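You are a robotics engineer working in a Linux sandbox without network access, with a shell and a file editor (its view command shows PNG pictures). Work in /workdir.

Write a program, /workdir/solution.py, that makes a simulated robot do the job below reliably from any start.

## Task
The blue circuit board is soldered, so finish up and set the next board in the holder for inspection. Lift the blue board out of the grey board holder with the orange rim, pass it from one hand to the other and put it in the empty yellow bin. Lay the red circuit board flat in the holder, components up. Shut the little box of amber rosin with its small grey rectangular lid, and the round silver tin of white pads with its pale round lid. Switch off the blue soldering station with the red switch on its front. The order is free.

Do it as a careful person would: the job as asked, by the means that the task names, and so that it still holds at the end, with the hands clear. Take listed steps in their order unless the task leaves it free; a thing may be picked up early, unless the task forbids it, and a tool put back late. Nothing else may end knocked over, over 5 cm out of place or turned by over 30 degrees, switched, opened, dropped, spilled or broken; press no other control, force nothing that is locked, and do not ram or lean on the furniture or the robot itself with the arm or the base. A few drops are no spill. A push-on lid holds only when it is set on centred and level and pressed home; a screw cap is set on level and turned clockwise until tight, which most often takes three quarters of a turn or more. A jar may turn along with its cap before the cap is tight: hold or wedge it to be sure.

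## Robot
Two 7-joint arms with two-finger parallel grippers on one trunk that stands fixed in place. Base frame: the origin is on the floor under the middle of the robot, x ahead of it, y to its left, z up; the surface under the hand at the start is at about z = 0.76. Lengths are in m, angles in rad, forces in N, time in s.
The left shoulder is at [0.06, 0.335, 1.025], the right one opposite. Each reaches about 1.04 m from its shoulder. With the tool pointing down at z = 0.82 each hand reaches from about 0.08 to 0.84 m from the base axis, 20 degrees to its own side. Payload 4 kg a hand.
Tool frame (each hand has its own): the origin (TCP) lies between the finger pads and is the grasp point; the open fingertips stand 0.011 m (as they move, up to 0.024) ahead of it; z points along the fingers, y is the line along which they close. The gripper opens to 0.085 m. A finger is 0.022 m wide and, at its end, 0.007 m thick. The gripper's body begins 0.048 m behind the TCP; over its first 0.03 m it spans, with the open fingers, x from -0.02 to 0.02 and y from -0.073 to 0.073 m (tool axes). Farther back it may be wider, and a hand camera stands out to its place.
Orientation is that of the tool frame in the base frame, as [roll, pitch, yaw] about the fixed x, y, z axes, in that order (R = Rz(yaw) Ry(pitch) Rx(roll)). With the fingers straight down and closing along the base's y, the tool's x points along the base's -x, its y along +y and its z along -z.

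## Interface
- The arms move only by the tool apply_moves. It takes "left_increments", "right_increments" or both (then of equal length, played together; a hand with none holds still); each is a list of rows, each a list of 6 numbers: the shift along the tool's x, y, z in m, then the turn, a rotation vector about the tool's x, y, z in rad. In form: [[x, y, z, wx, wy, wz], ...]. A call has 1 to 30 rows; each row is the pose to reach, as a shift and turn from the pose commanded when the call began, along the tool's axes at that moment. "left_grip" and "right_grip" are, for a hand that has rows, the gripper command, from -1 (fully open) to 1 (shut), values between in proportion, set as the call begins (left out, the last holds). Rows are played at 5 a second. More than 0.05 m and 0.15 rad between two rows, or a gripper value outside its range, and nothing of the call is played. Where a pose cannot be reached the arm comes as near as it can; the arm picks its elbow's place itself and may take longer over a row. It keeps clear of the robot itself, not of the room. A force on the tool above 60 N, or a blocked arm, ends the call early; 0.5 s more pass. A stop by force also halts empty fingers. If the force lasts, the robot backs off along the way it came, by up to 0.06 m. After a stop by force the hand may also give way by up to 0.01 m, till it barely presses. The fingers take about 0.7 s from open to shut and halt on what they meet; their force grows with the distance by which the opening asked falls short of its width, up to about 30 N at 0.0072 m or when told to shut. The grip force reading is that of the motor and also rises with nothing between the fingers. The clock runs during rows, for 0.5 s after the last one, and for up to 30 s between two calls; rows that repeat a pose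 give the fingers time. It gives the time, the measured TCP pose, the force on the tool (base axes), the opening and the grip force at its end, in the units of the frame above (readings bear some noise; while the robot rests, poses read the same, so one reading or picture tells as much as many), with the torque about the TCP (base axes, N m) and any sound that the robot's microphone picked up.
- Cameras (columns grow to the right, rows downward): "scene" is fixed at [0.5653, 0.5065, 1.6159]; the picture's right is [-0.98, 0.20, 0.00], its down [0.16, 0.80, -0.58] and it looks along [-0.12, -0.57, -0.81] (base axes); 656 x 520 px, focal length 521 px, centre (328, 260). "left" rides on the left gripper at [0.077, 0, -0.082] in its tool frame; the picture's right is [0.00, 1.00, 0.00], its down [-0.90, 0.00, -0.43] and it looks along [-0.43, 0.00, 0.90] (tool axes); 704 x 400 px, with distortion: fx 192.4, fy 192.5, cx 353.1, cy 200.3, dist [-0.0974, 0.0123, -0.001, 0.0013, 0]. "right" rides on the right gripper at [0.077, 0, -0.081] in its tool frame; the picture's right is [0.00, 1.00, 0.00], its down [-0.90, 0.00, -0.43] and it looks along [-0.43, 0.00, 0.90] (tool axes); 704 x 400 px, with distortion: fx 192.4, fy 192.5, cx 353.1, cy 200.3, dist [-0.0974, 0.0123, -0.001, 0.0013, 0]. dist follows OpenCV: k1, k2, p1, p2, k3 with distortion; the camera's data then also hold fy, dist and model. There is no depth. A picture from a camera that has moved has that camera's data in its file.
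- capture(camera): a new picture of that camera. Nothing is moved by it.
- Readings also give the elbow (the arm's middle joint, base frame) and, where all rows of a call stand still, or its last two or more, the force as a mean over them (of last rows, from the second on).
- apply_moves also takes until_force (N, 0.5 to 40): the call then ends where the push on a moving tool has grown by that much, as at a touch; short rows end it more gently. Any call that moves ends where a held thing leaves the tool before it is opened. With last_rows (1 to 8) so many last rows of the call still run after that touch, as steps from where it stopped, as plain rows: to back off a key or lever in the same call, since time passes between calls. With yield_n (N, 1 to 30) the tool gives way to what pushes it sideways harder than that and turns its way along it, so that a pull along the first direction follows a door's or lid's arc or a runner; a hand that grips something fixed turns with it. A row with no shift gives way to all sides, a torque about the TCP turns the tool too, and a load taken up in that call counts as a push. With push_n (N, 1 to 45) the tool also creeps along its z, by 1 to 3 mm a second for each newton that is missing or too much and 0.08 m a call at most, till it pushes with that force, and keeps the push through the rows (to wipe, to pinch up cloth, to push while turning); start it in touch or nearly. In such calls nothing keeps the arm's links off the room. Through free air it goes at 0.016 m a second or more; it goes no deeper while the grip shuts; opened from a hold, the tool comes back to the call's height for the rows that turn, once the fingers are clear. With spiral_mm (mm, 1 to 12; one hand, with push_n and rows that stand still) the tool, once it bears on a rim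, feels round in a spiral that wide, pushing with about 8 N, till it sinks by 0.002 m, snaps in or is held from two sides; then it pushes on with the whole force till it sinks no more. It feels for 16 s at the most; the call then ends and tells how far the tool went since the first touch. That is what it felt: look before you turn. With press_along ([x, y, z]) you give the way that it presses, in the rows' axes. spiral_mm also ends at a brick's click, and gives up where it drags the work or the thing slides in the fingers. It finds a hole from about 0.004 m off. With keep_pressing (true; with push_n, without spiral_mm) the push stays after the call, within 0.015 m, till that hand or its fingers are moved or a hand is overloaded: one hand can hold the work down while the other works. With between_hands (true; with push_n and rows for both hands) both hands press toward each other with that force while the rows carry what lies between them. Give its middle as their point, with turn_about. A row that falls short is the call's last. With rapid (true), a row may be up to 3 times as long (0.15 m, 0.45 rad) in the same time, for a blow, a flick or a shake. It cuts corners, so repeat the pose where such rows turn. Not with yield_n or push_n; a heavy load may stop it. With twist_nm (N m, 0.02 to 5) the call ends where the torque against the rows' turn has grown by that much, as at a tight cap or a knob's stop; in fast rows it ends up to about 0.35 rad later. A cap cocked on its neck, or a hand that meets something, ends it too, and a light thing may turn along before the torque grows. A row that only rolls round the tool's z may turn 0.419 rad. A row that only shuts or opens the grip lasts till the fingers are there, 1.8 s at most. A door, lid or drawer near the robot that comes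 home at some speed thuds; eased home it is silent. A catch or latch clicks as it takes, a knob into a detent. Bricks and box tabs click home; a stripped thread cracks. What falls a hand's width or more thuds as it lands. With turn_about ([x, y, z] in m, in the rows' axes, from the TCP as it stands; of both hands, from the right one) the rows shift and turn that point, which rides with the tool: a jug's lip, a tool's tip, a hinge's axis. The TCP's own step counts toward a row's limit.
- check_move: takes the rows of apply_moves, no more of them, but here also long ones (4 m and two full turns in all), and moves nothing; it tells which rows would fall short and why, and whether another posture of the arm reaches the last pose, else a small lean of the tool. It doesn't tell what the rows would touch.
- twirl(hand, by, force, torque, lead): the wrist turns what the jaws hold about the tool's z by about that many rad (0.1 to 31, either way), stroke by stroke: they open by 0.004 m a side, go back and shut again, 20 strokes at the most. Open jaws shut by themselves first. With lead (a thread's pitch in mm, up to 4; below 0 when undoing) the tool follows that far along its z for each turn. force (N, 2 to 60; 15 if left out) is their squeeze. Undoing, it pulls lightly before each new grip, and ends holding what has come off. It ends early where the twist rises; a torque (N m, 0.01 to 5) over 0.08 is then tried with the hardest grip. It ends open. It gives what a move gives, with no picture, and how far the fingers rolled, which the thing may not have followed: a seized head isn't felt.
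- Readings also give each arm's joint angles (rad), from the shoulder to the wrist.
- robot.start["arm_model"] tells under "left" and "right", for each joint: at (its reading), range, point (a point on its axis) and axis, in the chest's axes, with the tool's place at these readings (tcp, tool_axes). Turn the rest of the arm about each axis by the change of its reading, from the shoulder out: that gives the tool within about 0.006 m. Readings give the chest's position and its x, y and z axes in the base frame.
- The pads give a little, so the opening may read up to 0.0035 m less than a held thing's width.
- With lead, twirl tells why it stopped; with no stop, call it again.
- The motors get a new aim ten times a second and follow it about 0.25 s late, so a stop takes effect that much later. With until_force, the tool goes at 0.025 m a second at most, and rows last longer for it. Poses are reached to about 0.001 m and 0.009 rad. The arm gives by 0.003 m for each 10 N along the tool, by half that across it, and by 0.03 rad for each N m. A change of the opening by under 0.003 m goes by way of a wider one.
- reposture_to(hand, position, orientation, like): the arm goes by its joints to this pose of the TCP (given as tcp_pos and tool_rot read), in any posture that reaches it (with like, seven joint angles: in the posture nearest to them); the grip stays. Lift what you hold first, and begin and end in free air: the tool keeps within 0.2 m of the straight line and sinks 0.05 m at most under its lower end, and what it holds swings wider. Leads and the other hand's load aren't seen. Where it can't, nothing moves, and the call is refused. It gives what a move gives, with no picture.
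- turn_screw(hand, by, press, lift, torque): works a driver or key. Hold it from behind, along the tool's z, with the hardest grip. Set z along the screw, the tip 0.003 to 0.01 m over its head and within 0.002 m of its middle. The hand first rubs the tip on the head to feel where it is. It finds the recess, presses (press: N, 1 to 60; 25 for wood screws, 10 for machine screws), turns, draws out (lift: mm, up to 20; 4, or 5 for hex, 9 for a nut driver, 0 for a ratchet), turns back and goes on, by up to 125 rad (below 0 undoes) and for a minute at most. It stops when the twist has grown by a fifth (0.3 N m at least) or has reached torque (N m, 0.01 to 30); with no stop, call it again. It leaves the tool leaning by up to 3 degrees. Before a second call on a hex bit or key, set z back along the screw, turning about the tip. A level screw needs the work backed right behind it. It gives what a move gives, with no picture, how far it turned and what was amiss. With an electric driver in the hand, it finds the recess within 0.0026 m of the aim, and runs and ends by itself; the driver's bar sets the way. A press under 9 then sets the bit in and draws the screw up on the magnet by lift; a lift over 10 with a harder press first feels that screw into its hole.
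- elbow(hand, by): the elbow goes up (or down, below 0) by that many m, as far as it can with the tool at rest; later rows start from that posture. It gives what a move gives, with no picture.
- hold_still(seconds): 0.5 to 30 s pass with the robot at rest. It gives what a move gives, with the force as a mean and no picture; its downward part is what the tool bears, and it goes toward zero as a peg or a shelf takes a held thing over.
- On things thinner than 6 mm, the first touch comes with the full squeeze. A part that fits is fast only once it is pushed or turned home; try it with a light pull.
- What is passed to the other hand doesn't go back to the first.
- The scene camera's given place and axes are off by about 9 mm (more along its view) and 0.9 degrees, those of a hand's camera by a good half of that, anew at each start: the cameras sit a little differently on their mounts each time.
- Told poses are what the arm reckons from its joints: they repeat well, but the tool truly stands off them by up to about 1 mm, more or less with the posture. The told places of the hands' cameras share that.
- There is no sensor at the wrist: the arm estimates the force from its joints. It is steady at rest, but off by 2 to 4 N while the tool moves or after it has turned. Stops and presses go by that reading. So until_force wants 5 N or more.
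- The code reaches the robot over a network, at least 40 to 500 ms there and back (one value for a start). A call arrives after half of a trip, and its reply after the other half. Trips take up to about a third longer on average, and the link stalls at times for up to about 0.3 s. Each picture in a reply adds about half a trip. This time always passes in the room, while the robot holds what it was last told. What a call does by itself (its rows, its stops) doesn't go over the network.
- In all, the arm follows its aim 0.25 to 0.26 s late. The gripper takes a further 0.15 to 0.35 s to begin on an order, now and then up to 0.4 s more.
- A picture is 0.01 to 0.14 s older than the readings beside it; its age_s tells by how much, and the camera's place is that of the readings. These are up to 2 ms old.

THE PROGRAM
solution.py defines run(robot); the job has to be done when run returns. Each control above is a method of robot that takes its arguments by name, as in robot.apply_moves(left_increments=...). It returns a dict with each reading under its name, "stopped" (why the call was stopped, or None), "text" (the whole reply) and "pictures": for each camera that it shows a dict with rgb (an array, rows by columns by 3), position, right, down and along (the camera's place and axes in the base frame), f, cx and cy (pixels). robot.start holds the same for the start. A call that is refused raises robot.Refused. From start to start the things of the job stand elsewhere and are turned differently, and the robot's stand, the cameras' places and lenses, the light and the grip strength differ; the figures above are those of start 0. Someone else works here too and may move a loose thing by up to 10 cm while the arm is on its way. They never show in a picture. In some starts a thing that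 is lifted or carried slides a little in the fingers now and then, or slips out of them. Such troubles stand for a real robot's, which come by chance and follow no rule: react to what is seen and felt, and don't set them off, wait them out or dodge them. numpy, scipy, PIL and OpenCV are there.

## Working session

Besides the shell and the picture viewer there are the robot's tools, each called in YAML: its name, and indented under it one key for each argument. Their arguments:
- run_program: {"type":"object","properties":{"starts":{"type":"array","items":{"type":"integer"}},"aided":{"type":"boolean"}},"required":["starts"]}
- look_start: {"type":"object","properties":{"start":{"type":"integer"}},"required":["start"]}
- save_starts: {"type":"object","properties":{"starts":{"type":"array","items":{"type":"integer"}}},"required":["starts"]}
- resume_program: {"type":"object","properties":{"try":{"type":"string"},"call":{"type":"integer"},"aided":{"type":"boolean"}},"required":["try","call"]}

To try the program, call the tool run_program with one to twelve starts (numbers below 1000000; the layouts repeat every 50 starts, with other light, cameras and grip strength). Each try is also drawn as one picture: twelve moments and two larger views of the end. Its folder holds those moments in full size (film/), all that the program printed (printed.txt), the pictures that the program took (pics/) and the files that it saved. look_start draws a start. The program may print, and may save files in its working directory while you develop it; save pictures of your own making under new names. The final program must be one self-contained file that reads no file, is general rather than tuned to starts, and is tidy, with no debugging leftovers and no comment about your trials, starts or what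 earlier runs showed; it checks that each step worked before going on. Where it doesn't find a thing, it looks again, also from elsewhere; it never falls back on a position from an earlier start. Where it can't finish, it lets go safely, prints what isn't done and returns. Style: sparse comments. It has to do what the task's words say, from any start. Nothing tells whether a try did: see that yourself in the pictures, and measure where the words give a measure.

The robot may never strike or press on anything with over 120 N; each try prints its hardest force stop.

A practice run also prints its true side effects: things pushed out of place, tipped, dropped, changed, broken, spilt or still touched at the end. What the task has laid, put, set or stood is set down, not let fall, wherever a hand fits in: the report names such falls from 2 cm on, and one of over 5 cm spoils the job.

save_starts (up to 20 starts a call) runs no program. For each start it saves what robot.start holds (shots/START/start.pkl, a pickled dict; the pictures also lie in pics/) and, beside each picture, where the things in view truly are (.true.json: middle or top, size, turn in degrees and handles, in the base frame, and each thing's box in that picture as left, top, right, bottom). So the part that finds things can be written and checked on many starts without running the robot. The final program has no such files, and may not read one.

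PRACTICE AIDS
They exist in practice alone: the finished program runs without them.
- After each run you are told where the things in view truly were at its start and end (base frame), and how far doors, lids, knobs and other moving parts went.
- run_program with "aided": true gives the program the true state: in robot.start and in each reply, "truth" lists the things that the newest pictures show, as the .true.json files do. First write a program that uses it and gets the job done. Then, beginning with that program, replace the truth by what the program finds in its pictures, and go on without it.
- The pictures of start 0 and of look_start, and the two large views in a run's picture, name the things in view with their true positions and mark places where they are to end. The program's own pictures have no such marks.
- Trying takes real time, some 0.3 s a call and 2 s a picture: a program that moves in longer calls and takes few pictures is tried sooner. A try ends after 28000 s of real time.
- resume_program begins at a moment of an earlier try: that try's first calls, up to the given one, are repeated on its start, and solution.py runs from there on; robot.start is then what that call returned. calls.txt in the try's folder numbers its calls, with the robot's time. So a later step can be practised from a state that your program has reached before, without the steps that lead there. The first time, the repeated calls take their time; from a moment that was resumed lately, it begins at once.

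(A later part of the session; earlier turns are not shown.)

```bash
cd /workdir && ls && wc -l src/*.py && cat src/f_fetch.py
```

```text
dev
ed.py
lg.sh
mk.sh
mont.py
pic.py
pics
pr.sh
rel.py
res.py
runs
shots
solution.py
src
start0
summ.py
v
   83 src/a_geometry.py
  185 src/b_hand.py
  107 src/c_camera.py
  197 src/d_things.py
  244 src/e_bench.py
  216 src/f_fetch.py
  292 src/g_job.py
 1324 total
# ---------------------------------------------------------------- fetching from under the monitor

def slanted(x, z, tilt, width):
    """A hand leaning forward along x, the lower corner of its fingertips at (x, 0, z)."""
    return down((x, 0, z), PI, -tilt) @ shift(0.011, 0, -tip(width))


class Fetcher(Bench):
    """Gets the rosin box out of places where an upright hand cannot work."""

    def __init__(self, robot):
        super().__init__(robot)
        self.driver_home = None

    def monitor_corner(self):
        if MONITOR not in self.places:
            raise Setback("the monitor could not be made out")
        return at_height(self.places[MONITOR] @ shift(-MONITOR.half[0], MONITOR.half[1]), TABLE)

    def skimming(self, hand, frame):
        """The pose at the height that just clears the bench's small things."""
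        lowest = at(frame, np.vstack([hand.load_points, (-0.011, 0, tip(0))]))[:, 2].min()
        return shift(z=TABLE + 0.029 - lowest) @ frame

    def glide(self, hand, goal, ignore=()):
        """Bring a leaning hand to the goal low over the bench, backing out and in as far as it takes."""
        if not hand.load and (hand.aim[:3, 2] @ goal[:3, 2] < 0.8 or hand.aim[2, 3] > TABLE + 0.08):
            self.travel(hand, self.skimming(hand, backed(goal, 0.03)))

        def room(frames):
            return self.clearance(frames, hand.width, (hand.load, *ignore), hand.load_points)

        def lane(end, distance):
            for frame in [end] + [self.skimming(hand, backed(end, d)) for d in (min(distance, 0.06), distance)]:
                yaw, roll, pitch = Rotation.from_matrix((frame @ FLIP)[:3, :3]).as_euler("ZXY")
                yield np.r_[at(frame), yaw % (2 * PI), -pitch, roll]

        def course(out, back_in):
            stops = list(lane(hand.aim, out)) + list(lane(goal, back_in))[::-1]
            return [down(p[:3], *p[3:]) for a, b in zip(stops, stops[1:])
                    for p in np.linspace(a, b, int(max(norm((b - a)[:3]) / 0.012, norm((b - a)[3:]) / 0.06)) + 2)]

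        rows = max((course(*lengths) for lengths in itertools.product((0, 0.03, 0.06, 0.12, 0.18), repeat=2)),
                   key=lambda rows: min(room(rows), 0.012) - 5e-5 * len(rows))
        if room(rows) < min(0.001, room([hand.aim]) - 0.001):
            raise Setback("there is no free way over the bench")
        stopped = hand.play(rows)
        if stopped:
            raise Setback(f"the {hand.side} hand was stopped: {stopped}")
        hand.move(goal)

    def peer(self, hand):
        """Seek the box from the front, under the monitor, and then round the monitor's left end."""
        corner, views = self.monitor_corner(), []
        if not hand.load:
            hand.grip(0.018)
        for stands in (((-0.15, -0.05), (-0.14, 0.04)), ((0.02, 0.085), (0.07, 0.085))):
            for stand in stands:
                self.glide(hand, self.skimming(hand, corner @ down((*stand, 0), PI, -1.15)))
                views.append(self.look_past_load(hand))
            box = self.recognise(views, ROSIN, at(corner, (0.03, -0.07, 0))[:2], 0.2)
            if box is not None:
                break
        if stand[0] > 0:
            self.glide(hand, backed(hand.aim, 0.15))
        if box is None:
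            self.places.pop(ROSIN, None)

    def slanted_grip(self, hand, thing, margin=0.003):
        """The best leaning grip that has room: tool pose, the thing's pose in the tool, opening and width."""
        if thing is DRIVER and self.driver_home is None:
            behind_foot = at(inv(self.monitor_corner()) @ self.places[ROSIN])[1] < -0.14
            ways = [(-tilt, 0, 0, -0.027 if behind_foot else -0.018, tilt, 0.017, 0.03) for tilt in (1.15, 1.05, 0.95, 0.85)]
        elif thing is DRIVER:
            ways = [(tilt - 10 * x, yaw, 0, x, tilt, 0.017, 0.03)
                    for yaw in (0, PI) for x in (0.01, -0.01, -0.025) for tilt in np.arange(0.35, 1.2, 0.1)]
        else:
            ways = [(tilt + 2 * abs(skew) - 30 * x, quarter * PI / 2, skew, x, tilt, width, width + length * abs(np.sin(skew)) + 0.012)
                    for quarter, (width, length) in enumerate([(0.017, 0.034), (0.034, 0.017)] * 2)
                    for skew in np.arange(-0.6, 0.61, 0.1) for x in (0, -0.008) for tilt in np.arange(0.35, 1.0, 0.1)
                    if width < length or (abs(skew) < 0.25 and x == 0)]
        for _, yaw, skew, x, tilt, width, opening in sorted(ways):
            grip = turn(z=yaw) @ slanted(x, 0.0012, tilt, width)
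            frame = self.places[thing] @ turn(z=skew) @ grip
            if frame[0, 2] > -0.3 and self.clearance([frame, backed(frame, 0.015)], opening, (thing, DRIVER)) > margin \
                    and self.clearance([frame], width, (thing, DRIVER)) > margin and hand.reaches(frame):
                return frame, inv(grip), opening, width
        return None

    def scoop(self, hand, thing):
        """Take the thing with a leaning hand, looking at it from two sides on the way in."""
        def plan(margin):
            way = self.slanted_grip(hand, thing, margin)
            if way is None:
                raise Setback(f"there is no room to take the {thing.name}")
            return way

        views = []
        for aside in (0.05, 0.0):
            frame, _, opening, _ = plan(0.002)
            stands = [self.skimming(hand, backed(frame, 0.05 + aside) @ shift(y=y)) for y in (aside, -aside)]
            self.glide(hand, max(stands, key=lambda stand: self.clearance([stand], opening)))
            hand.grip(opening)
            views.append(self.look_past_load(hand))
            if self.recognise(views[-1:], thing, at(self.places[thing])[:2], 0.12, askew=True) is None:
                del self.places[thing]
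                raise Setback(f"the {thing.name} is no longer where it was")
        raised, share = fit(views, thing, self.places[thing], ASKEW)
        if share > thing.sure and raised[2, 3] > TABLE + 0.004:
            self.places[thing] = raised
        frame, held, opening, width = plan(0.001)
        hand.grip(opening)
        self.glide(hand, shift(z=0.005) @ backed(frame, 0.008), (thing,))
        if hand.feel(frame):
            hand.move(shift(z=0.002) @ hand.aim)
        if abs(hand.grip(0) - width) > 0.004:
            hand.grip(opening)
            raise Setback(f"the fingers missed the {thing.name}")
        hand.load, hand.held, hand.held_width = thing, held, hand.width
        if thing is DRIVER and self.driver_home is None:
            self.driver_home = self.places[DRIVER]
        hand.move(shift(z=0.008) @ backed(hand.aim, 0.012), 0.004)

    def lay_down(self, hand, pose):
        goal = pose @ inv(hand.held)
        self.glide(hand, shift(z=0.012) @ goal)
        hand.feel(shift(z=-0.008) @ goal, step=0.0012)
        if not self.check_load(hand):
            raise Setback("the load has slipped out")
        self.let_go(hand)

    def stroke(self, hand):
        """Tool poses for one sideways sweep of the screwdriver's shaft that brings the box forward."""
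        corner, box = self.monitor_corner(), self.places[ROSIN]
        outline, from_tip = at(box, ROSIN.hull), inv(hand.held @ shift(*DRIVER_TIP))

        def has_room(*frames):
            return self.clearance(frames, hand.width, (DRIVER, ROSIN), hand.load_points) > 0.0015

        def options():
            for side, yaw in itertools.product((-1, 1), np.arange(-1.0, 0.7, 0.05)):
                shaft = shift(*at(box)) @ turn(z=yaw_of(corner) + yaw)
                beside = -(side * at(inv(shaft), outline)[:, 1]).min() + 0.006
                for over, roll, (height, slant) in itertools.product(
                        (0.03, 0.022, 0.015, 0.011, 0.007), (0, -0.3), ((0.008, 0.15), (0.008, 0.1), (0.0095, 0.18))):
                    point = shaft @ shift(over, -side * beside, height - over * slant)
                    begin = point @ turn(y=slant) @ turn(x=roll) @ from_tip
                    if has_room(begin):
                        hover = point @ shift(-0.03, 0, 0.13 * slant) @ turn(x=roll) @ from_tip
                        for drag, length in itertools.product((0.3, 0.55), (0.03, 0.05, 0.07)):
                            way = shaft[:3, :3] @ (-np.sin(drag), side * np.cos(drag), 0) * min(length, 0.02 + 2 * over)
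                            cramped = max(0, 0.035 - FOOT.distance(self.places[FOOT], outline + way).min())
                            to_go = norm(at(inv(corner), at(box) + way) - (-0.035, -0.04, 0))
                            end = shift(*way * (1 + 0.005 / norm(way))) @ begin
                            yield to_go + 1.5 * cramped - 0.5 * over, [hover, begin, end, shift(*way) @ begin, shift(*way) @ hover]
                        break

        for _, frames in sorted(options(), key=lambda option: option[0]):
            if has_room(*frames) and hand.reaches(*frames):
                return frames
        raise Setback("the screwdriver does not reach the rosin box")

    def rake(self, hand):
        before = self.places[ROSIN]
        hover, *sweep = self.stroke(hand)
        self.glide(hand, hover)
        for frame in sweep:
            hand.move(frame, 0.004, swing=0.03)
        self.peer(hand)
        if ROSIN not in self.places or norm(at(self.places[ROSIN] - before)) < 0.003:
            raise Setback("the rosin box did not follow the screwdriver")

    def borrow_driver(self, hand):
        if not hand.load:
            self.whereabouts(DRIVER)
            self.scoop(self.use(hand), DRIVER)

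    def return_driver(self):
        if self.driver_home is not None:
            self.borrow_driver(self.right)
            self.lay_down(self.right, self.driver_home)
            self.driver_home = None

    def bare_spot(self, hand):
        """A pose for the box on bare bench, with room for an upright hand."""
        points = grid(shift(*at(hand.aim)[:2] - (0.15, 0), TABLE), 0.2, 0.004)
        shade = fuse(hand.survey, points, lambda rgb: np.log(rgb.max(-1) + 20))
        busy = ndimage.maximum_filter(np.nan_to_num(ndimage.morphological_gradient(shade, 3), nan=1.0), 17)
        points, busy = points[::3, ::3].reshape(-1, 3), busy[::3, ::3].ravel()
        for point in points[np.argsort(np.maximum(busy, 0.3) + norm(points - at(hand.aim), axis=1))]:
            pose = shift(*point) @ turn(z=yaw_of(hand.aim @ hand.held) - bearing(hand.aim[:, 2]))
            upright = [down(point + (0, 0, 0.03), yaw) for yaw in (PI / 2, -PI / 2)]
            if self.clearance([pose @ inv(hand.held), upright[1]], 0.05, (ROSIN,)) > 0.012 and hand.reaches(shift(0.03) @ upright[1]):
                return pose
        raise Setback("there is no free spot for the rosin box")

    def free_hands(self):
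        for hand in self.hands:
            if hand.load is ROSIN:
                self.lay_down(hand, self.bare_spot(hand))
            elif hand.load not in (None, DRIVER):
                self.put_back(hand)
        self.return_driver()

    def fetch_rosin(self):
        hand = self.use(self.right)
        for _ in range(12):
            if self.slanted_grip(hand, ROSIN, 0.006 if hand.load else 0.003):
                break
            self.borrow_driver(hand)
            self.rake(hand)
        self.return_driver()
        self.scoop(hand, ROSIN)
        self.lay_down(hand, self.bare_spot(hand))
```

```bash
cd /workdir && cat src/a_geometry.py src/b_hand.py
```

```text
"""Finish up at the soldering bench: swap the boards, shut both containers, switch the station off.

Poses are 4x4 frames in the base frame. A thing's frame lies in the middle of its underside.
"""
import itertools

import cv2
import numpy as np
from scipy import ndimage
from scipy.optimize import least_squares
from scipy.spatial.transform import Rotation

TABLE = 0.76
PI = np.pi
FLIP = np.diag([-1.0, 1.0, -1.0, 1.0])
norm, inv = np.linalg.norm, np.linalg.inv


class Setback(Exception):
    """A step did not go as planned; it may be tried again after a new look."""


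# ---------------------------------------------------------------- geometry

def shift(x=0.0, y=0.0, z=0.0):
    frame = np.eye(4)
    frame[:3, 3] = x, y, z
    return frame


def turn(x=0.0, y=0.0, z=0.0):
    frame = np.eye(4)
    frame[:3, :3] = cv2.Rodrigues(np.array([x, y, z], float))[0]
    return frame


def nudge(six):
    return shift(*six[:3]) @ turn(*six[3:])


def six_of(frame):
    return np.r_[frame[:3, 3], Rotation.from_matrix(frame[:3, :3]).as_rotvec()]


def at(frame, points=(0.0, 0.0, 0.0)):
    return np.asarray(points) @ frame[:3, :3].T + frame[:3, 3]


def wrap(angle):
    return (angle + PI) % (2 * PI) - PI


def bearing(vector):
    return np.arctan2(vector[1], vector[0])


def yaw_of(frame):
    return bearing(frame[:, 0])


def tilt_of(frame):
    return np.arccos(np.clip(frame[2, 2], -1, 1))


def down(position, yaw, tilt=0.0, roll=0.0):
    """Fingers down, the camera behind them as seen along yaw; tilt > 0 lowers the camera."""
    return shift(*position) @ turn(z=yaw) @ turn(x=roll) @ turn(y=-tilt) @ FLIP


def at_height(frame, z):
    return shift(z=z - frame[2, 3]) @ frame


def backed(frame, distance):
    """A leaning tool's pose, drawn back level."""
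    return shift(*at(turn(z=bearing(frame[:, 2])), (-distance, 0, 0))) @ frame


def tip(width):
    """How far the fingertips stand ahead of the TCP at this opening."""
    return 0.0111 + 0.955 * (np.sqrt(0.0571 ** 2 - (width / 2 - 0.0049) ** 2) - 0.043)


# ---------------------------------------------------------------- arms

def finger_points(width, side):
    """Cross-sections of one finger in the tool frame, from its tip to its knuckle."""
    knuckle = 0.063 - 0.38 * width
    levels = [(0.011, 0.007, tip(width)), (0.011, 0.013, tip(width) - 0.02), (0.0135, 0.027, tip(width) - 0.045),
              (0.02, knuckle, -0.05), (0.02, knuckle, -0.07)]
    return np.array([[(x, side * (width / 2 + y), z) for x in (-half, half) for y in (0, thick)]
                     for half, thick, z in levels])


def hand_points(width):
    """Points on the whole hand in the tool frame: fingers, wrist, camera and its mount."""
    fingers = [np.linspace(a, b, 4).reshape(-1, 3) for side in (-1, 1)
               for levels in [finger_points(width, side)] for a, b in zip(levels, levels[1:])]
    wrist = [(0.046 * np.cos(a), 0.046 * np.sin(a), -z) for a in np.arange(12) * PI / 6 for z in np.arange(0.08, 0.36, 0.025)]
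    blocks = [(x, side * y, -z) for side in (-1, 0, 1) for x, y, z in
              [(-0.055, 0.016, 0.075), (-0.055, 0.016, 0.115), (0.062, 0.015, 0.086), (0.089, 0.015, 0.074),
               (0.097, 0.015, 0.088), (0.105, 0.015, 0.104), (0.085, 0.046, 0.135), (0.085, 0.046, 0.165)]]
    return np.vstack([*fingers, wrist, blocks])


class Chain:
    """Kinematics of one arm."""

    def __init__(self, model, chest):
        self.home = np.array(model["at"])
        self.low = np.array(model["range"])[:, 0] + 0.15
        self.high = np.array(model["range"])[:, 1] - (0.15, 0.15, 0.15, 0.05, 0.15, 0.15, 0.15)
        self.points = at(chest, model["point"])
        self.axes = np.array(model["axis"]) @ chest[:3, :3].T
        self.tool = chest @ shift(*model["tcp"])
        self.tool[:3, :3] = Rotation.from_matrix(chest[:3, :3] @ np.array(model["tool_axes"]).T).as_matrix()
        self.shoulder = self.points[1]

    def forward(self, angles):
        moved, points, axes = np.eye(4), [], []
        for point, axis, angle in zip(self.points, self.axes, angles - self.home):
            points.append(at(moved, point))
            axes.append(moved[:3, :3] @ axis)
            moved = moved @ turn(*axis * angle)
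            moved[:3, 3] += points[-1] - at(moved, point)
        return moved @ self.tool, np.array(points), np.array(axes)

    def heading(self, frame):
        return bearing(at(frame, (0, 0, -0.31)) - self.shoulder)

    def split(self, frame):
        """A tool pose as position, lean and yaw, the yaw unwound as the last joint's range asks."""
        x, y, z, w = Rotation.from_matrix((frame @ FLIP)[:3, :3]).as_quat()
        heading = self.heading(frame)
        yaw = heading + (2 * np.arctan2(z, w) - heading) % (2 * PI)
        return np.r_[at(frame), six_of(frame @ FLIP @ turn(z=-yaw))[3:5], yaw]

    def solve(self, frame):
        """Joint angles with the elbow up and the forearm untwisted, or None if the pose is out of easy reach."""
        heading, side = self.heading(frame), self.axes[0, 2]
        roll = (self.split(frame)[5] - heading - PI) * self.axes[6, 2]
        angles = np.array([heading * side, 0.7, 0.0, 1.2, 0.0, 1.0, roll])
        for _ in range(40):
            tool, points, axes = self.forward(angles)
            miss = np.r_[at(frame) - at(tool), 0.3 * six_of(frame @ inv(tool))[3:]]
            if norm(miss) < 2e-4:
                return angles
            jacobian = np.vstack([np.cross(axes, at(tool) - points).T, 0.3 * axes.T])
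            jacobian[:, 4] = 0
            step = jacobian.T @ np.linalg.solve(jacobian @ jacobian.T + 1e-4 * np.eye(6), miss)
            angles = np.clip(angles + step / max(1, abs(step).max() / 0.4), self.low, self.high)
        return None


class Hand:
    def __init__(self, robot, side, readings):
        self.robot, self.side, self.readings = robot, side, readings
        chest = shift(*readings["chest position"])
        chest[:3, :3] = np.array(readings["chest axes"]).T
        self.chain = Chain(readings["arm_model"][side], chest)
        self.aim = self.pose
        self.mount = np.zeros(6)
        self.heard = []
        self.survey = []
        self.load = self.held = self.held_width = None

    @property
    def pose(self):
        frame = shift(*self.readings[self.side + "_tcp_pos"])
        frame[:3, :3] = Rotation.from_euler("xyz", self.readings[self.side + "_tool_rot"]).as_matrix()
        return frame

    @property
    def width(self):
        return self.readings[self.side + "_width"]

    @property
    def angles(self):
        return np.array(self.readings[self.side + "_joint angles"])

    @property
    def load_points(self):
        return at(self.held, self.load.hull) if self.load else np.zeros((0, 3))

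    def call(self, control, **arguments):
        try:
            reply = getattr(self.robot, control)(**arguments)
        except self.robot.Refused as refusal:
            raise Setback(f"{control} was refused: {refusal}") from refusal
        self.readings.update(reply)
        self.heard += [line for line in reply["text"].splitlines() if line.startswith("heard")]
        return reply

    def play(self, frames, opening=None, **options):
        """Run through the poses, one a row. Returns why the robot stopped early, or None."""
        if opening is not None:
            options[self.side + "_grip"] = float(np.clip(1 - 2 * opening / 0.085, -1, 1))
        for first in range(0, len(frames), 30):
            part = frames[first:first + 30]
            options[self.side + "_increments"] = [six_of(inv(self.aim) @ frame).tolist() for frame in part]
            stopped = self.call("apply_moves", **options)["stopped"]
            self.aim = part[-1] if not stopped and self.is_at(part[-1], 0.002) else self.pose
            if stopped or self.aim is not part[-1]:
                return stopped
        return None

    def is_at(self, frame, within):
        miss = six_of(inv(frame) @ self.pose)
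        return norm(miss[:3]) < within and norm(miss[3:]) < 12 * within

    def line(self, goal, step, swing=0.13, begin=None):
        begin, end = self.chain.split(self.aim if begin is None else begin), self.chain.split(goal)
        wound = self.chain.heading(self.aim) + PI + self.angles[6] * self.chain.axes[6, 2]
        begin[5] = wound + wrap(begin[5] - wound)
        rows = int(max(norm((end - begin)[:3]) / step, norm((end - begin)[3:]) / swing)) + 1
        return [shift(*p[:3]) @ turn(*p[3:5]) @ turn(z=p[5]) @ FLIP for p in np.linspace(begin, end, rows + 1)[1:]]

    def move(self, goal, step=0.03, opening=None, swing=0.13):
        stopped = self.play(self.line(goal, step, swing) + [goal], opening)
        if not stopped and not self.is_at(goal, 0.002):
            stopped = self.play(self.line(goal, step) + [goal])
        if stopped or not self.is_at(goal, 0.004):
            raise Setback(f"the {self.side} hand did not arrive ({stopped or 'out of reach'})")

    def settle(self, goal):
        """Move there, then cancel what the joints' friction leaves over by coming down anew."""
        self.move(goal, 0.015)
        for _ in range(2):
            miss = (at(goal, (0, 0, 0.02)) - at(self.pose, (0, 0, 0.02)))[:2]
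            if norm(miss) > 0.0005:
                self.play([shift(*miss, z) @ self.aim for z in (0.008, 0.008, 0.004, 0, 0)])

    def feel(self, goal, force=5, step=0.002):
        """Move slowly toward the goal; true if something was touched on the way."""
        return self.play(self.line(goal, step, 0.03), until_force=force) is not None

    def grip(self, opening):
        self.play([self.aim] * 3, opening)
        return self.width

    def press(self, force):
        self.play([self.aim] * 8, push_n=force)

    def reposture(self, goal, stray):
        """Go by the joints to the usual posture, unless the tool would stray too far from the line."""
        angles = self.chain.solve(goal)
        if angles is None or norm(at(self.chain.forward((angles + self.angles) / 2)[0] - (goal + self.pose) / 2)) > stray:
            return False
        try:
            stopped = self.call("reposture_to", hand=self.side, position=at(goal).tolist(), like=angles.tolist(),
                                orientation=Rotation.from_matrix(goal[:3, :3]).as_euler("xyz").tolist())["stopped"]
        except Setback:
            return False
        self.aim = self.pose if stopped else goal
        if stopped:
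            raise Setback(f"the {self.side} hand was stopped: {stopped}")
        return True

    def swing(self, goal):
        """A long move through free air, in stretches that keep the posture from drifting."""
        for frame in self.line(goal, 0.13, 0.45):
            if not self.reposture(frame, 0.02):
                self.move(frame)

    def reaches(self, *frames):
        return all(self.chain.solve(frame) is not None for frame in frames)
```

```bash
cd /workdir && cat src/e_bench.py
```

```text
# ---------------------------------------------------------------- looking, picking and carrying

SAFE = 0.89
PARK = {"left": down((0.36, 0.47, 1.02), 1.5), "right": down((0.38, -0.45, 1.02), -1.5)}
SURVEY = {
    "left": [(0.42, 0.33, 0.97, 0.5, 0), (0.42, 0.10, 0.92, 0.3, 0), (0.58, 0.12, 0.90, 0.8, 0),
             (0.42, 0.05, 0.89, 1.5, 0), (0.55, 0.18, 0.90, 2.3, 0), (0.60, 0.12, 0.90, PI, -0.9),
             (0.50, 0.10, 0.89, PI, -0.4), (0.42, 0.20, 0.94, 4.3, 0)],
    "right": [(0.45, -0.05, 0.90, -0.2, 0), (0.60, -0.10, 0.90, -0.4, 0), (0.60, -0.28, 0.90, -0.6, 0),
              (0.56, -0.36, 0.90, -1.6, 0), (0.52, -0.20, 0.89, -2.4, 0), (0.60, -0.12, 0.89, PI, -0.9),
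              (0.52, -0.25, 0.89, PI, -0.4), (0.50, 0.0, 0.90, -4.3, 0)],
}
WHOLE_BENCH = (0.6, 0.02), (0.42, 0.58)


class Bench:
    def __init__(self, robot):
        readings = dict(robot.start)
        self.left, self.right = self.hands = Hand(robot, "left", readings), Hand(robot, "right", readings)
        self.places = {}

    def rise(self, hand, z):
        if hand.pose[2, 3] < z - 0.002:
            if MONITOR in self.places and MONITOR.distance(
                    self.places[MONITOR], at(at_height(hand.aim, z), hand_points(hand.width))).min() < 0.004:
                hand.move(shift(z=0.012) @ backed(hand.aim, 0.06), 0.01)
            hand.play(hand.line(at_height(hand.aim, z), 0.03))

    def park(self, hand):
        if not hand.is_at(PARK[hand.side], 0.01):
            self.rise(hand, 0.96)
            hand.swing(PARK[hand.side])
        if abs(hand.angles[[2, 4]]).max() > 0.5:
            hand.reposture(PARK[hand.side], 0.2)

    def use(self, hand):
        self.park(self.left if hand is self.right else self.right)
        return hand

    def hand_for(self, *things):
        for hand in self.hands:
            if hand.load in things:
                return hand
        spots = np.array([at(self.whereabouts(thing)) for thing in things])
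        return self.use(min(self.hands, key=lambda hand: abs(norm(spots - hand.chain.shoulder, axis=1) - 0.53).max()))

    def clearance(self, frames, width, ignore=(), load=np.zeros((0, 3))):
        """The least distance between the known things and a hand at any of these poses."""
        shape = np.vstack([hand_points(width), load])
        points = np.vstack([at(frame, shape) for frame in frames])
        return min([thing.distance(pose, points).min() for thing, pose in self.places.items() if thing not in ignore] + [1.0])

    def travel(self, hand, goal, opening=None):
        """Bring an empty hand to the goal from above."""
        self.rise(hand, SAFE)
        above = at_height(goal, max(SAFE, goal[2, 3]))
        if self.clearance(hand.line(above, 0.03), hand.width) < 0.005:
            for frame in (hand.aim, above):
                hand.move(shift(x=-0.1) @ frame, 0.04)
        hand.swing(above)
        hand.move(goal, opening=opening)

    def carry(self, hand, goal, ignore=()):
        """Bring the load to the goal, no higher than it takes to clear what is in the way."""
        corners = hand.load_points
        ends = [shift(z=TABLE + 0.04 - at(frame, corners)[:, 2].min()) @ frame for frame in (hand.aim, goal)]
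        for extra in np.arange(0, 0.09, 0.01):
            begin, end = (at_height(frame, max(frame[2, 3], low[2, 3] + extra)) for frame, low in zip((hand.aim, goal), ends))
            if self.clearance(hand.line(end, 0.015, begin=begin), hand.width, (hand.load, *ignore), corners) > 0.008:
                break
        hand.move(begin)
        hand.swing(end)
        hand.move(goal)

    def look(self, hand):
        return View(hand, hand.call("capture", camera=hand.side)["pictures"][hand.side])

    def look_past_load(self, hand):
        view = self.look(hand)
        if hand.load:
            view.hide(at(view.tool, hand.load_points))
        if MONITOR in self.places:
            for y in np.linspace(-0.95, 0.95, 20):
                block = np.array(list(itertools.product((-1, 1), (y - 0.05, y + 0.05), (0, 0.04, 0.1))))
                view.hide(at(self.places[MONITOR], block * (*MONITOR.half, 1)))
        return view

    def survey(self, hand):
        """Picture the bench from many sides; the first time, also measure the camera's mount."""
        self.rise(self.use(hand), SAFE)
        if not hand.load:
            hand.grip(0.085)
        views = []
        for *position, yaw, tilt in SURVEY[hand.side]:
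            hand.swing(down(position, yaw, tilt))
            views.append(self.look_past_load(hand))
        if not hand.survey:
            hand.mount = calibrate(views)
            for view in views:
                view.take_mount()
        hand.survey = views

    def recognise(self, views, thing, middle, half, askew=False):
        """Search the views for the thing and note its place. Returns its pose, or None."""
        levels = {BLUE: (BED, 0.0, BIN_FLOOR)}.get(thing, (0.0,))
        tries = [(z, LYING) for z in levels] + [(z, ASKEW) for z in (0.005, 0.014, 0.023, 0.032) if askew]
        pose, share = None, 0.0
        for z, slack in tries:
            pose, share = max((pose, share), search(views, thing, shift(*middle, TABLE + z), half, slack), key=lambda found: found[1])
            if share > (thing.sure + 0.9) / 2:
                break
        if share < thing.sure:
            return None
        self.places[thing] = right_way_round(views, thing, pose) if thing in (BLUE, RED, DRIVER) else pose
        return self.places[thing]

    def whereabouts(self, thing):
        """Where the thing was last seen; a thing that is lost is sought all over the bench."""
        for hand in sorted(self.hands, key=lambda hand: hand.is_at(PARK[hand.side], 0.01)):
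            if thing not in self.places:
                self.survey(hand)
                self.recognise(hand.survey, thing, *WHOLE_BENCH, askew=True)
        if thing not in self.places:
            raise Setback(f"the {thing.name} is nowhere to be seen")
        return self.places[thing]

    def viewpoints(self, hand, spot, yaw):
        """Two poses side by side from which the camera sees the spot, as near to this yaw as may be."""
        homeward = (hand.chain.shoulder - spot)[:2] / norm((hand.chain.shoulder - spot)[:2])
        for back in (0, 0.04, -0.04, 0.08, -0.08, 0.12, 0.17):
            for swing in (0, 0.4, -0.4, 0.9, -0.9, 1.5, -1.5, 2.3, -2.3):
                middle = down((*spot[:2] + back * homeward, SAFE), yaw + swing) @ shift(x=-0.06 if hand.load else 0)
                pair = [middle @ shift(y=-0.03), middle @ shift(y=0.03)]
                if at(inv(middle), spot)[0] > -0.015 and self.clearance(pair, 0.085) > 0.012 and hand.reaches(*pair):
                    return pair
        raise Setback("there is no place to look from")

    def inspect(self, hand, spot, yaw=None):
        views = []
        for frame in self.viewpoints(hand, spot, hand.chain.split(hand.aim)[5] if yaw is None else yaw):
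            self.travel(hand, frame, None if hand.load else 0.085)
            views.append(self.look_past_load(hand))
        return views

    def locate(self, hand, thing, yaw=None):
        """Look at the thing closely; if it is not there, look from another side, then everywhere."""
        yaw = hand.chain.split(hand.aim)[5] if yaw is None else yaw
        for _ in range(2):
            spot = at(self.whereabouts(thing))
            self.use(hand)
            for swing in (0.0, 1.6):
                views = self.inspect(hand, spot, yaw + swing)
                pose = self.recognise(views, thing, spot[:2], 0.13, askew=True)
                if pose is not None and norm((at(pose) - spot)[:2]) > 0.02:
                    views = self.inspect(hand, at(pose), yaw + swing)
                    pose = self.recognise(views, thing, at(pose)[:2], 0.03, askew=True)
                if pose is not None:
                    return pose, views
            del self.places[thing]
        raise Setback(f"the {thing.name} could not be made out")

    def choose(self, hand, frames, width, ignore=(), extra=None):
        """Index of the reachable pose with the most room around it and the least turning to get there."""
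        now = hand.chain.split(hand.aim)[5]
        costs = []
        for index, frame in enumerate(frames):
            room = self.clearance([frame, at_height(frame, SAFE)], width, ignore)
            cost = 0.05 * abs(hand.chain.split(frame)[5] - now) + 100 * max(0.0, 0.015 - room)
            costs.append((cost + (extra[index] if extra else 0), index, room))
        for _, index, room in sorted(costs):
            if room > -0.002 and hand.reaches(frames[index], at_height(frames[index], SAFE - 0.02)):
                return index
        return None

    def pick(self, hand, thing, grips, opening, width, costs=None):
        """Take the thing by one of the grips: tool poses in its frame, for the fingers shut on it."""
        pose = self.whereabouts(thing)
        index = self.choose(hand, [pose @ grip for grip in grips], opening, (thing, HOLDER), costs)
        pose, views = self.locate(hand, thing, None if index is None else hand.chain.split(pose @ grips[index])[5])
        index = self.choose(hand, [pose @ grip for grip in grips], opening, (thing, HOLDER), costs)
        if index is None:
            raise Setback(f"the {thing.name} cannot be reached")
        grip = grips[index]
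        self.travel(hand, shift(z=0.03) @ pose @ grip, opening)
        views.append(self.look(hand))
        if fit(views[-1:], thing, pose)[1] < 0.7 * thing.sure:
            raise Setback(f"the {thing.name} is no longer where it was")
        pose = self.places[thing] = fit(views, thing, pose)[0]

        hand.settle(shift(z=0.009) @ pose @ grip)
        goal = shift(z=-0.009) @ hand.aim
        growth = tip(width) - tip(opening)
        if hand.feel(shift(z=-growth - (0.004 if thing.hue is None else 0.001)) @ goal):
            goal = at_height(goal, hand.pose[2, 3] + growth + 0.0004)
        hand.move(goal)
        if hand.pose[2, 3] > (pose @ grip)[2, 3] + 0.0025:
            raise Setback(f"the fingers met something beside the {thing.name}")
        if abs(hand.grip(0) - width) > 0.003:
            hand.grip(opening)
            raise Setback(f"the fingers missed the {thing.name}")
        hand.load, hand.held, hand.held_width = thing, inv(hand.pose) @ pose, hand.width
        hand.move(shift(z=0.012) @ hand.aim, 0.005)

    def check_load(self, hand):
        """False if the load is gone; it is then taken to lie under the hand."""
        if hand.load and hand.width < hand.held_width - 0.004:
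            pose = hand.pose @ hand.held
            self.places[hand.load] = shift(*at(pose)[:2], TABLE) @ turn(z=yaw_of(pose))
            hand.load = None
        return hand.load is not None

    def measure_load(self, hand, view):
        """Find how the load sits in the fingers now."""
        thing = hand.load
        if not self.check_load(hand):
            raise Setback(f"the {thing.name} has slipped out")
        if thing.hue is None:
            slips = [shift(x=x) for x in (0, 0.003, -0.003, 0.006, -0.006)]
            slack = (0.01, 0.01, 0.0002, 0.005, 0.005, 0.005)
        else:
            slips = [shift(x=x) @ turn(z=a) for a in (0, 0.1, -0.1, 0.22, -0.22) for x in (0, 0.004, -0.004)]
            slack = (0.01, 0.01, 0.0005, 0.02, 0.02, 0.5)
        best, best_share = hand.held, 0.0
        for slip in slips:
            held, share = fit([view], thing, slip @ hand.held, slack, held=True)
            if share > best_share + 0.1:
                best, best_share = held, share
        if best_share > 0.4:
            hand.held = best

    def let_go(self, hand):
        self.places[hand.load] = hand.pose @ hand.held
        hand.load = None
        hand.grip(hand.width + 0.011)
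        hand.play(hand.line(shift(z=0.03) @ hand.aim, 0.008))

    def put_back(self, hand):
        """Set the load down where it was taken from."""
        goal = self.places[hand.load] @ inv(hand.held)
        self.carry(hand, shift(z=0.015) @ goal)
        hand.feel(shift(z=-0.07) @ goal)
        self.let_go(hand)
```

```bash
cd /workdir && cat src/g_job.py
```

```text
# ---------------------------------------------------------------- the job

def capacitor_grips(board, tilts=(0.0,)):
    """Grips on a board's capacitor and their costs: best is to close toward the board's middle."""
    spot = capacitor(board)
    ways = [(swing, tilt) for tilt in tilts for swing in np.arange(24) * PI / 12]
    grips = [down(spot + (0, 0, 0.004 + 0.005 * abs(tilt)), bearing(spot) + PI / 2 + swing, tilt)
             @ shift(-0.006 * np.sign(tilt), 0, -tip(0.008)) for swing, tilt in ways]
    return grips, [abs(np.sin(swing)) + 10 * abs(tilt) for swing, tilt in ways]


class Job(Fetcher):
    def __init__(self, robot):
        super().__init__(robot)
        self.passed = False
        self.tries = 0

    def take_stock(self):
        for hand in (self.right, self.left):
            self.park(hand)
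            if not hand.survey:
                self.survey(hand)
        views = self.left.survey + self.right.survey
        for thing in (STATION, HOLDER, BLUE, RED, BIN, TIN, TIN_LID, ROSIN, ROSIN_LID, CARTON, DRIVER):
            self.recognise(views, thing, *WHOLE_BENCH)
        monitor = find_monitor(views)
        if monitor is not None:
            self.places[MONITOR] = monitor
            self.places[FOOT] = at_height(monitor @ shift(-0.029), TABLE)
            self.recognise(views, ASHTRAY, at(monitor, (-0.08, 0, 0))[:2], 0.12)

    def switch_off(self):
        station = self.whereabouts(STATION)
        hand = self.use(self.left)
        station = station @ turn(z=PI if station[0, 0] < 0 else 0)
        front = station @ shift(0.002 - STATION.half[0], 0, 0.045) @ turn(y=-PI / 2)

        def look_at_front(sideways):
            self.travel(hand, station @ down((-0.15, sideways, 0.09), PI, -1.0), 0.085)
            return self.look(hand)

        def glow(view):
            display = fuse([view], grid(front @ shift(0.025), (0.012, 0.035), 0.001), lambda rgb: rgb[..., 0] - rgb[..., 2])
            return np.mean(display > 60)

        views = [look_at_front(sideways) for sideways in (0.02, -0.04)]
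        if self.tries and glow(views[-1]) < 0.02:
            return
        switch, share = search(views, SWITCH, front @ shift(-0.012), (0.008, 0.045), (0.02, 0.02, 0.004, 0.001, 0.001, 0.5))
        if share < SWITCH.sure:
            raise Setback("the red switch could not be made out")
        off_side = at(switch, (0, 0, SWITCH.top)) - (0, 0, 0.006)
        touch = down(off_side, yaw_of(station) + PI, -0.9) @ shift(-0.011, 0, -tip(0))
        inward = station[:3, 0]
        hand.move(shift(*-0.04 * inward) @ shift(z=0.02) @ touch, opening=0)
        hand.move(shift(*-0.012 * inward) @ touch)
        hand.feel(shift(*0.012 * inward) @ touch, 8 + 3 * self.tries, 0.001)
        hand.play(hand.line(shift(*-0.05 * inward) @ shift(z=0.02) @ touch, 0.015))
        if glow(look_at_front(-0.04)) > 0.02:
            raise Setback("the station's display is still lit")

    def pass_blue_board(self):
        giver, taker = self.use(self.right), self.left
        if not giver.load:
            grips, costs = capacitor_grips(BLUE, (0.0, 0.15, -0.15, 0.3, -0.3))
            self.pick(giver, BLUE, grips, 0.018, 0.008, costs)
        take = down((0.022, 0, 0.001), 0, -0.95) @ shift(z=-0.009)
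        short = shift(z=-0.06)
        options = []
        for z, x, y, yaw in itertools.product((0.045, 0.065, 0.085), (0.42, 0.49), (0.03, -0.03, -0.09), (1.57, 2.0, 1.2)):
            board = shift(x, y, TABLE + z) @ turn(z=yaw)
            below = min(thing.distance(pose, at(at_height(board, TABLE))) for thing, pose in self.places.items() if thing is not BLUE)
            options.append((z - 0.2 * min(below, 0.06) + 0.002 * abs(yaw - 1.57), board))
        board = next((board for _, board in sorted(options, key=lambda option: option[0])
                      if self.clearance([board @ take, board @ take @ short], 0.07, (BLUE,)) > 0.008
                      and giver.reaches(board @ inv(giver.held)) and taker.reaches(board @ take, board @ take @ short)), None)
        if board is None:
            raise Setback("there is no room to pass the blue board")
        self.carry(giver, board @ inv(giver.held))
        self.measure_load(giver, self.look(giver))
        self.travel(taker, giver.pose @ giver.held @ take @ short, 0.068)
        self.measure_load(giver, self.look(giver))
        board = giver.pose @ giver.held
        seen, share = fit([self.look(taker)], BLUE, board, (0.002, 0.002, 0.0005, 0.002, 0.002, 0.01))
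        board = seen if share > BLUE.sure else board
        if taker.feel(board @ take, 8, 0.005) or abs(taker.grip(0) - 2 * BLUE.half[1]) > 0.004:
            taker.grip(0.068)
            taker.move(taker.aim @ short)
            raise Setback("the second hand did not get the blue board")
        taker.load, taker.held, taker.held_width = BLUE, inv(taker.pose) @ board, taker.width
        self.passed = True
        self.let_go(giver)
        giver.move(shift(*-0.08 * board[:3, 0]) @ shift(z=0.03) @ giver.aim)

    def pose_in_bin(self, hand, bin_pose):
        """The tool pose that brings the board to the bin's floor as level as the walls allow."""
        corners = at(hand.held, np.array([(x, y, 0) for x in (-1, 1) for y in (-1, 1)]) * (*BLUE.half, 0))
        shape = np.vstack([hand_points(hand.width + 0.011), corners])
        for pitch, along, yaw in itertools.product(np.arange(0, 1.0, 0.05), (0, -0.02, -0.035), (0, PI, 0.3, PI - 0.3, PI / 2, -PI / 2)):
            frame = turn(z=yaw) @ shift(along) @ turn(y=-pitch) @ inv(hand.held)
            frame = shift(z=BIN_FLOOR - at(frame, corners)[:, 2].min()) @ frame
            points = at(frame, shape)
            inside = (BIN.half - 0.011 - abs(points[:, :2])).min(1) > 0
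            clear = np.where(inside, points[:, 2] > BIN_FLOOR - 1e-4, points[:, 2] > BIN.top + 0.006)
            if clear.all() and hand.reaches(bin_pose @ frame, shift(z=0.08) @ bin_pose @ frame):
                return bin_pose @ frame
        raise Setback("the hand does not fit into the bin")

    def bin_blue_board(self):
        if not self.passed:
            self.pass_blue_board()
        hand = self.use(self.left)
        if not hand.load:
            grips, costs = capacitor_grips(BLUE)
            self.pick(hand, BLUE, grips, 0.018, 0.008, costs)
        goal = self.pose_in_bin(hand, self.whereabouts(BIN))
        self.carry(hand, shift(z=0.068) @ goal)
        bin_pose = self.confirm(hand, BIN)
        goal = self.pose_in_bin(hand, bin_pose)
        self.carry(hand, shift(z=0.068) @ goal)
        if not hand.feel(shift(z=0.008) @ goal, 8, 0.005):
            hand.feel(shift(z=-0.006) @ goal)
        if not self.check_load(hand) or hand.pose[2, 3] > goal[2, 3] + 0.01:
            raise Setback("the blue board was not brought to the bin's floor")
        self.let_go(hand)
        board = self.recognise(self.inspect(hand, at(self.places[BLUE])), BLUE, at(bin_pose)[:2], 0.08, askew=True)
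        if board is None or (abs(at(inv(bin_pose) @ board)[:2]) > BIN.half).any():
            raise Setback("the blue board is not seen in the bin")

    def confirm(self, hand, target):
        """One picture before setting down: how the load sits, and where its target stands now."""
        view = self.look(hand)
        self.measure_load(hand, view)
        view.hide(at(view.tool, hand.load_points))
        pose, share = fit([view], target, self.places[target])
        if share < 0.85 * target.sure:
            if self.recognise([view], target, at(pose)[:2], 0.13) is None:
                self.locate(hand, target)
            raise Setback(f"the {target.name} is no longer where it was")
        self.places[target] = pose
        return pose

    def lean_red_board(self, hand):
        """Set the board down with one long edge in the pocket and the other on the rim."""
        leaning = shift(0, 0.0028 - RED.half[1], BED) @ turn(x=0.1) @ shift(y=RED.half[1])
        if not hand.load:
            grips, costs = capacitor_grips(RED)
            self.pick(hand, RED, grips, 0.018, 0.008, costs)
        ways = [turn(z=yaw) @ leaning for yaw in (0, PI)]
        holder = self.whereabouts(HOLDER)
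        index = self.choose(hand, [holder @ way @ inv(hand.held) for way in ways], 0.02, (RED, HOLDER))
        if index is None:
            self.put_back(hand)
            raise Setback("the holder cannot be reached with this grip")
        self.carry(hand, self.peek_pose(hand, shift(z=0.026) @ holder @ ways[index] @ inv(hand.held)))
        holder = self.confirm(hand, HOLDER)
        self.carry(hand, shift(z=0.016) @ holder @ ways[index] @ inv(hand.held))
        self.measure_load(hand, self.look(hand))
        goal = holder @ ways[index] @ inv(hand.held)
        hand.settle(shift(z=0.01) @ goal)
        hand.feel(shift(z=-0.012) @ hand.aim, step=0.0015)
        if self.check_load(hand):
            self.let_go(hand)

    def peek_pose(self, hand, above):
        """A pose near `above` in which the load does not hide what is under that pose."""
        yaw = hand.chain.split(above)[5]
        reach = 2 * hand.load.half[1] + 0.008
        for swing in (0, 0.6, -0.6, 1.2, -1.2, 1.6, -1.6):
            frame = shift(*at(turn(z=yaw + swing), (reach, 0, 0))) @ above
            if self.clearance([frame], hand.width, (hand.load,), hand.load_points) > 0.007 and hand.reaches(frame):
                return frame
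        return shift(*at(turn(z=yaw), (0.02, 0, 0.07))) @ above

    def seat_red_board(self):
        if HOLDER.distance(self.whereabouts(HOLDER), at(self.whereabouts(BLUE))) < 0.005:
            raise Setback("the holder is not empty")
        hand = self.hand_for(RED, HOLDER)
        if hand.load or HOLDER.distance(self.places[HOLDER], at(self.places[RED])) > 0.005:
            self.lean_red_board(hand)
        fingers = [down((0, 0, tip(0)), yaw) for yaw in (0, PI)]
        index = self.choose(hand, [shift(z=0.04) @ self.places[HOLDER] @ frame for frame in fingers], 0, (RED, HOLDER))
        yaw = yaw_of(self.places[HOLDER]) + PI * (index or 0)
        holder, views = self.locate(hand, HOLDER, yaw)
        board, share = search(views, RED, holder @ shift(z=BED + 0.002), 0.02, ASKEW)
        lies = inv(holder) @ board if share > 0.4 else None
        if lies is None or abs(lies[0, 3]) > 0.0065 or abs(lies[1, 3]) > 0.009 or abs(lies[1, 0]) > 0.15:
            self.lean_red_board(hand)
            raise Setback("the red board lay askew on the holder")
        side = np.sign(lies[1, 3] - 0.03 * lies[1, 2])
        yaw = yaw_of(holder) + PI * round(wrap(yaw - yaw_of(holder)) / PI)

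        def fingertips(y, z):
            return down(at(holder, (lies[0, 3], side * (y + 0.007), z + tip(0))), yaw)

        edge = RED.half[1] + abs(lies[1, 3])
        self.travel(hand, fingertips(edge - 0.006, 0.028), 0)
        hand.feel(fingertips(edge - 0.006, 0.016), step=0.001)
        level = max(hand.pose[2, 3] - tip(0) - holder[2, 3] - 0.0011, 0.0192)
        hand.move(fingertips(edge + 0.004, level + 0.004))
        hand.move(fingertips(edge + 0.004, level), 0.002)
        hand.feel(fingertips(RED.half[1] - 0.003, level), 8, 0.001)
        hand.move(fingertips(0.007, 0.028))
        hand.feel(fingertips(0.007, 0.010), 10, 0.0015)
        height = hand.pose[2, 3] - tip(0) - holder[2, 3]
        self.rise(hand, SAFE)
        if height > BED + RED.top + 0.002:
            raise Setback("the red board still rests on the rim")
        holder, views = self.locate(hand, HOLDER, yaw)
        board, share = fit(views, RED, holder @ shift(lies[0, 3], 0, BED))
        if share < 0.4 or abs(at(inv(holder) @ board)[1]) > 0.0015:
            raise Setback("the red board is not seen in the pocket")

    def lid_grips(self, hand, vessel, lid):
        """The grips on the lid that leave the hand room above the vessel, and their width."""
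        if lid.round:
            return [down((0, 0, tip(0.063)), yaw) for yaw in np.arange(16) * PI / 8], 0.063
        widths = (0.017, 0.034) * 2
        grips = [down((0, 0, tip(width)), quarter * PI / 2) for quarter, width in enumerate(widths)]
        index = self.choose(hand, [self.places[vessel] @ shift(z=vessel.top) @ grip for grip in grips], 0.04, (vessel, lid))
        return ([], 0) if index is None else (grips[index % 2::2], widths[index])

    def shut(self, vessel, lid, seat):
        """Set the lid on, centred and level, and press until it snaps home."""
        hand = self.hand_for(vessel, lid)
        if not hand.load:
            grips, width = self.lid_grips(hand, vessel, lid)
            if not grips:
                raise Setback(f"there is no room above the {vessel.name}")
            self.pick(hand, lid, grips, width + 0.01, width)
        ways = [turn(z=yaw) @ shift(z=seat) for yaw in np.arange(0, 2 * PI, PI / 8 if lid.round else PI)]
        frames = [self.places[vessel] @ way @ inv(hand.held) for way in ways]
        index = self.choose(hand, frames, hand.width + 0.011, (vessel, lid))
        if index is None:
            self.put_back(hand)
            raise Setback(f"the {vessel.name} cannot be reached with this grip")
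        self.carry(hand, self.peek_pose(hand, shift(z=0.04 - seat) @ frames[index]))
        goal = self.confirm(hand, vessel) @ ways[index] @ inv(hand.held)
        self.carry(hand, shift(z=0.04 - seat) @ goal)
        hand.settle(shift(z=0.006) @ goal)
        hand.heard.clear()
        if not hand.feel(shift(z=-0.011) @ hand.aim, step=0.001) or not self.check_load(hand):
            raise Setback(f"the {lid.name} did not meet the {vessel.name}")
        hand.press(15)
        if not any("snap" in sound for sound in hand.heard):
            hand.play(hand.line(shift(z=0.025) @ hand.aim, 0.005))
            raise Setback(f"the {lid.name} did not snap home")
        self.let_go(hand)
        pose, share = fit(self.inspect(hand, at(self.places[vessel])), lid, self.places[vessel] @ shift(z=seat))
        if "pop" in hand.heard[-1] or share < 0.5 or norm((at(pose) - at(self.places[vessel]))[:2]) > 0.004:
            raise Setback(f"the {lid.name} is not seen on the {vessel.name}")

    def shut_tin(self):
        self.shut(TIN, TIN_LID, 0.023)

    def rosin_in_the_open(self):
        return (ROSIN in self.places and self.right.load is not ROSIN and self.driver_home is None
                and self.lid_grips(self.hand_for(ROSIN, ROSIN_LID), ROSIN, ROSIN_LID)[0])

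    def shut_rosin(self):
        if not self.rosin_in_the_open():
            self.free_hands()
            self.peer(self.use(self.right))
            self.whereabouts(ROSIN)
            if not self.rosin_in_the_open():
                self.fetch_rosin()
        self.shut(ROSIN, ROSIN_LID, 0.013)

    def attempt(self, step, task):
        """Try a step until it has worked; if it will not, free the hands and say so."""
        for self.tries in range(6):
            try:
                return step()
            except Setback as setback:
                print(f"{task}: {setback}")
                for hand in self.hands:
                    self.check_load(hand)
        print("NOT DONE:", task)
        for hand in self.hands:
            if hand.load:
                self.put_back(hand)


def run(robot):
    job = Job(robot)
    job.attempt(job.take_stock, "look over the bench")
    job.attempt(job.switch_off, "switch off the soldering station")
    job.attempt(job.shut_tin, "shut the tin")
    job.attempt(job.bin_blue_board, "put the blue board in the bin")
    job.attempt(job.seat_red_board, "lay the red board in the holder")
    job.attempt(job.shut_rosin, "shut the rosin box")
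    job.attempt(lambda: [job.park(hand) for hand in job.hands], "take the hands away")
```

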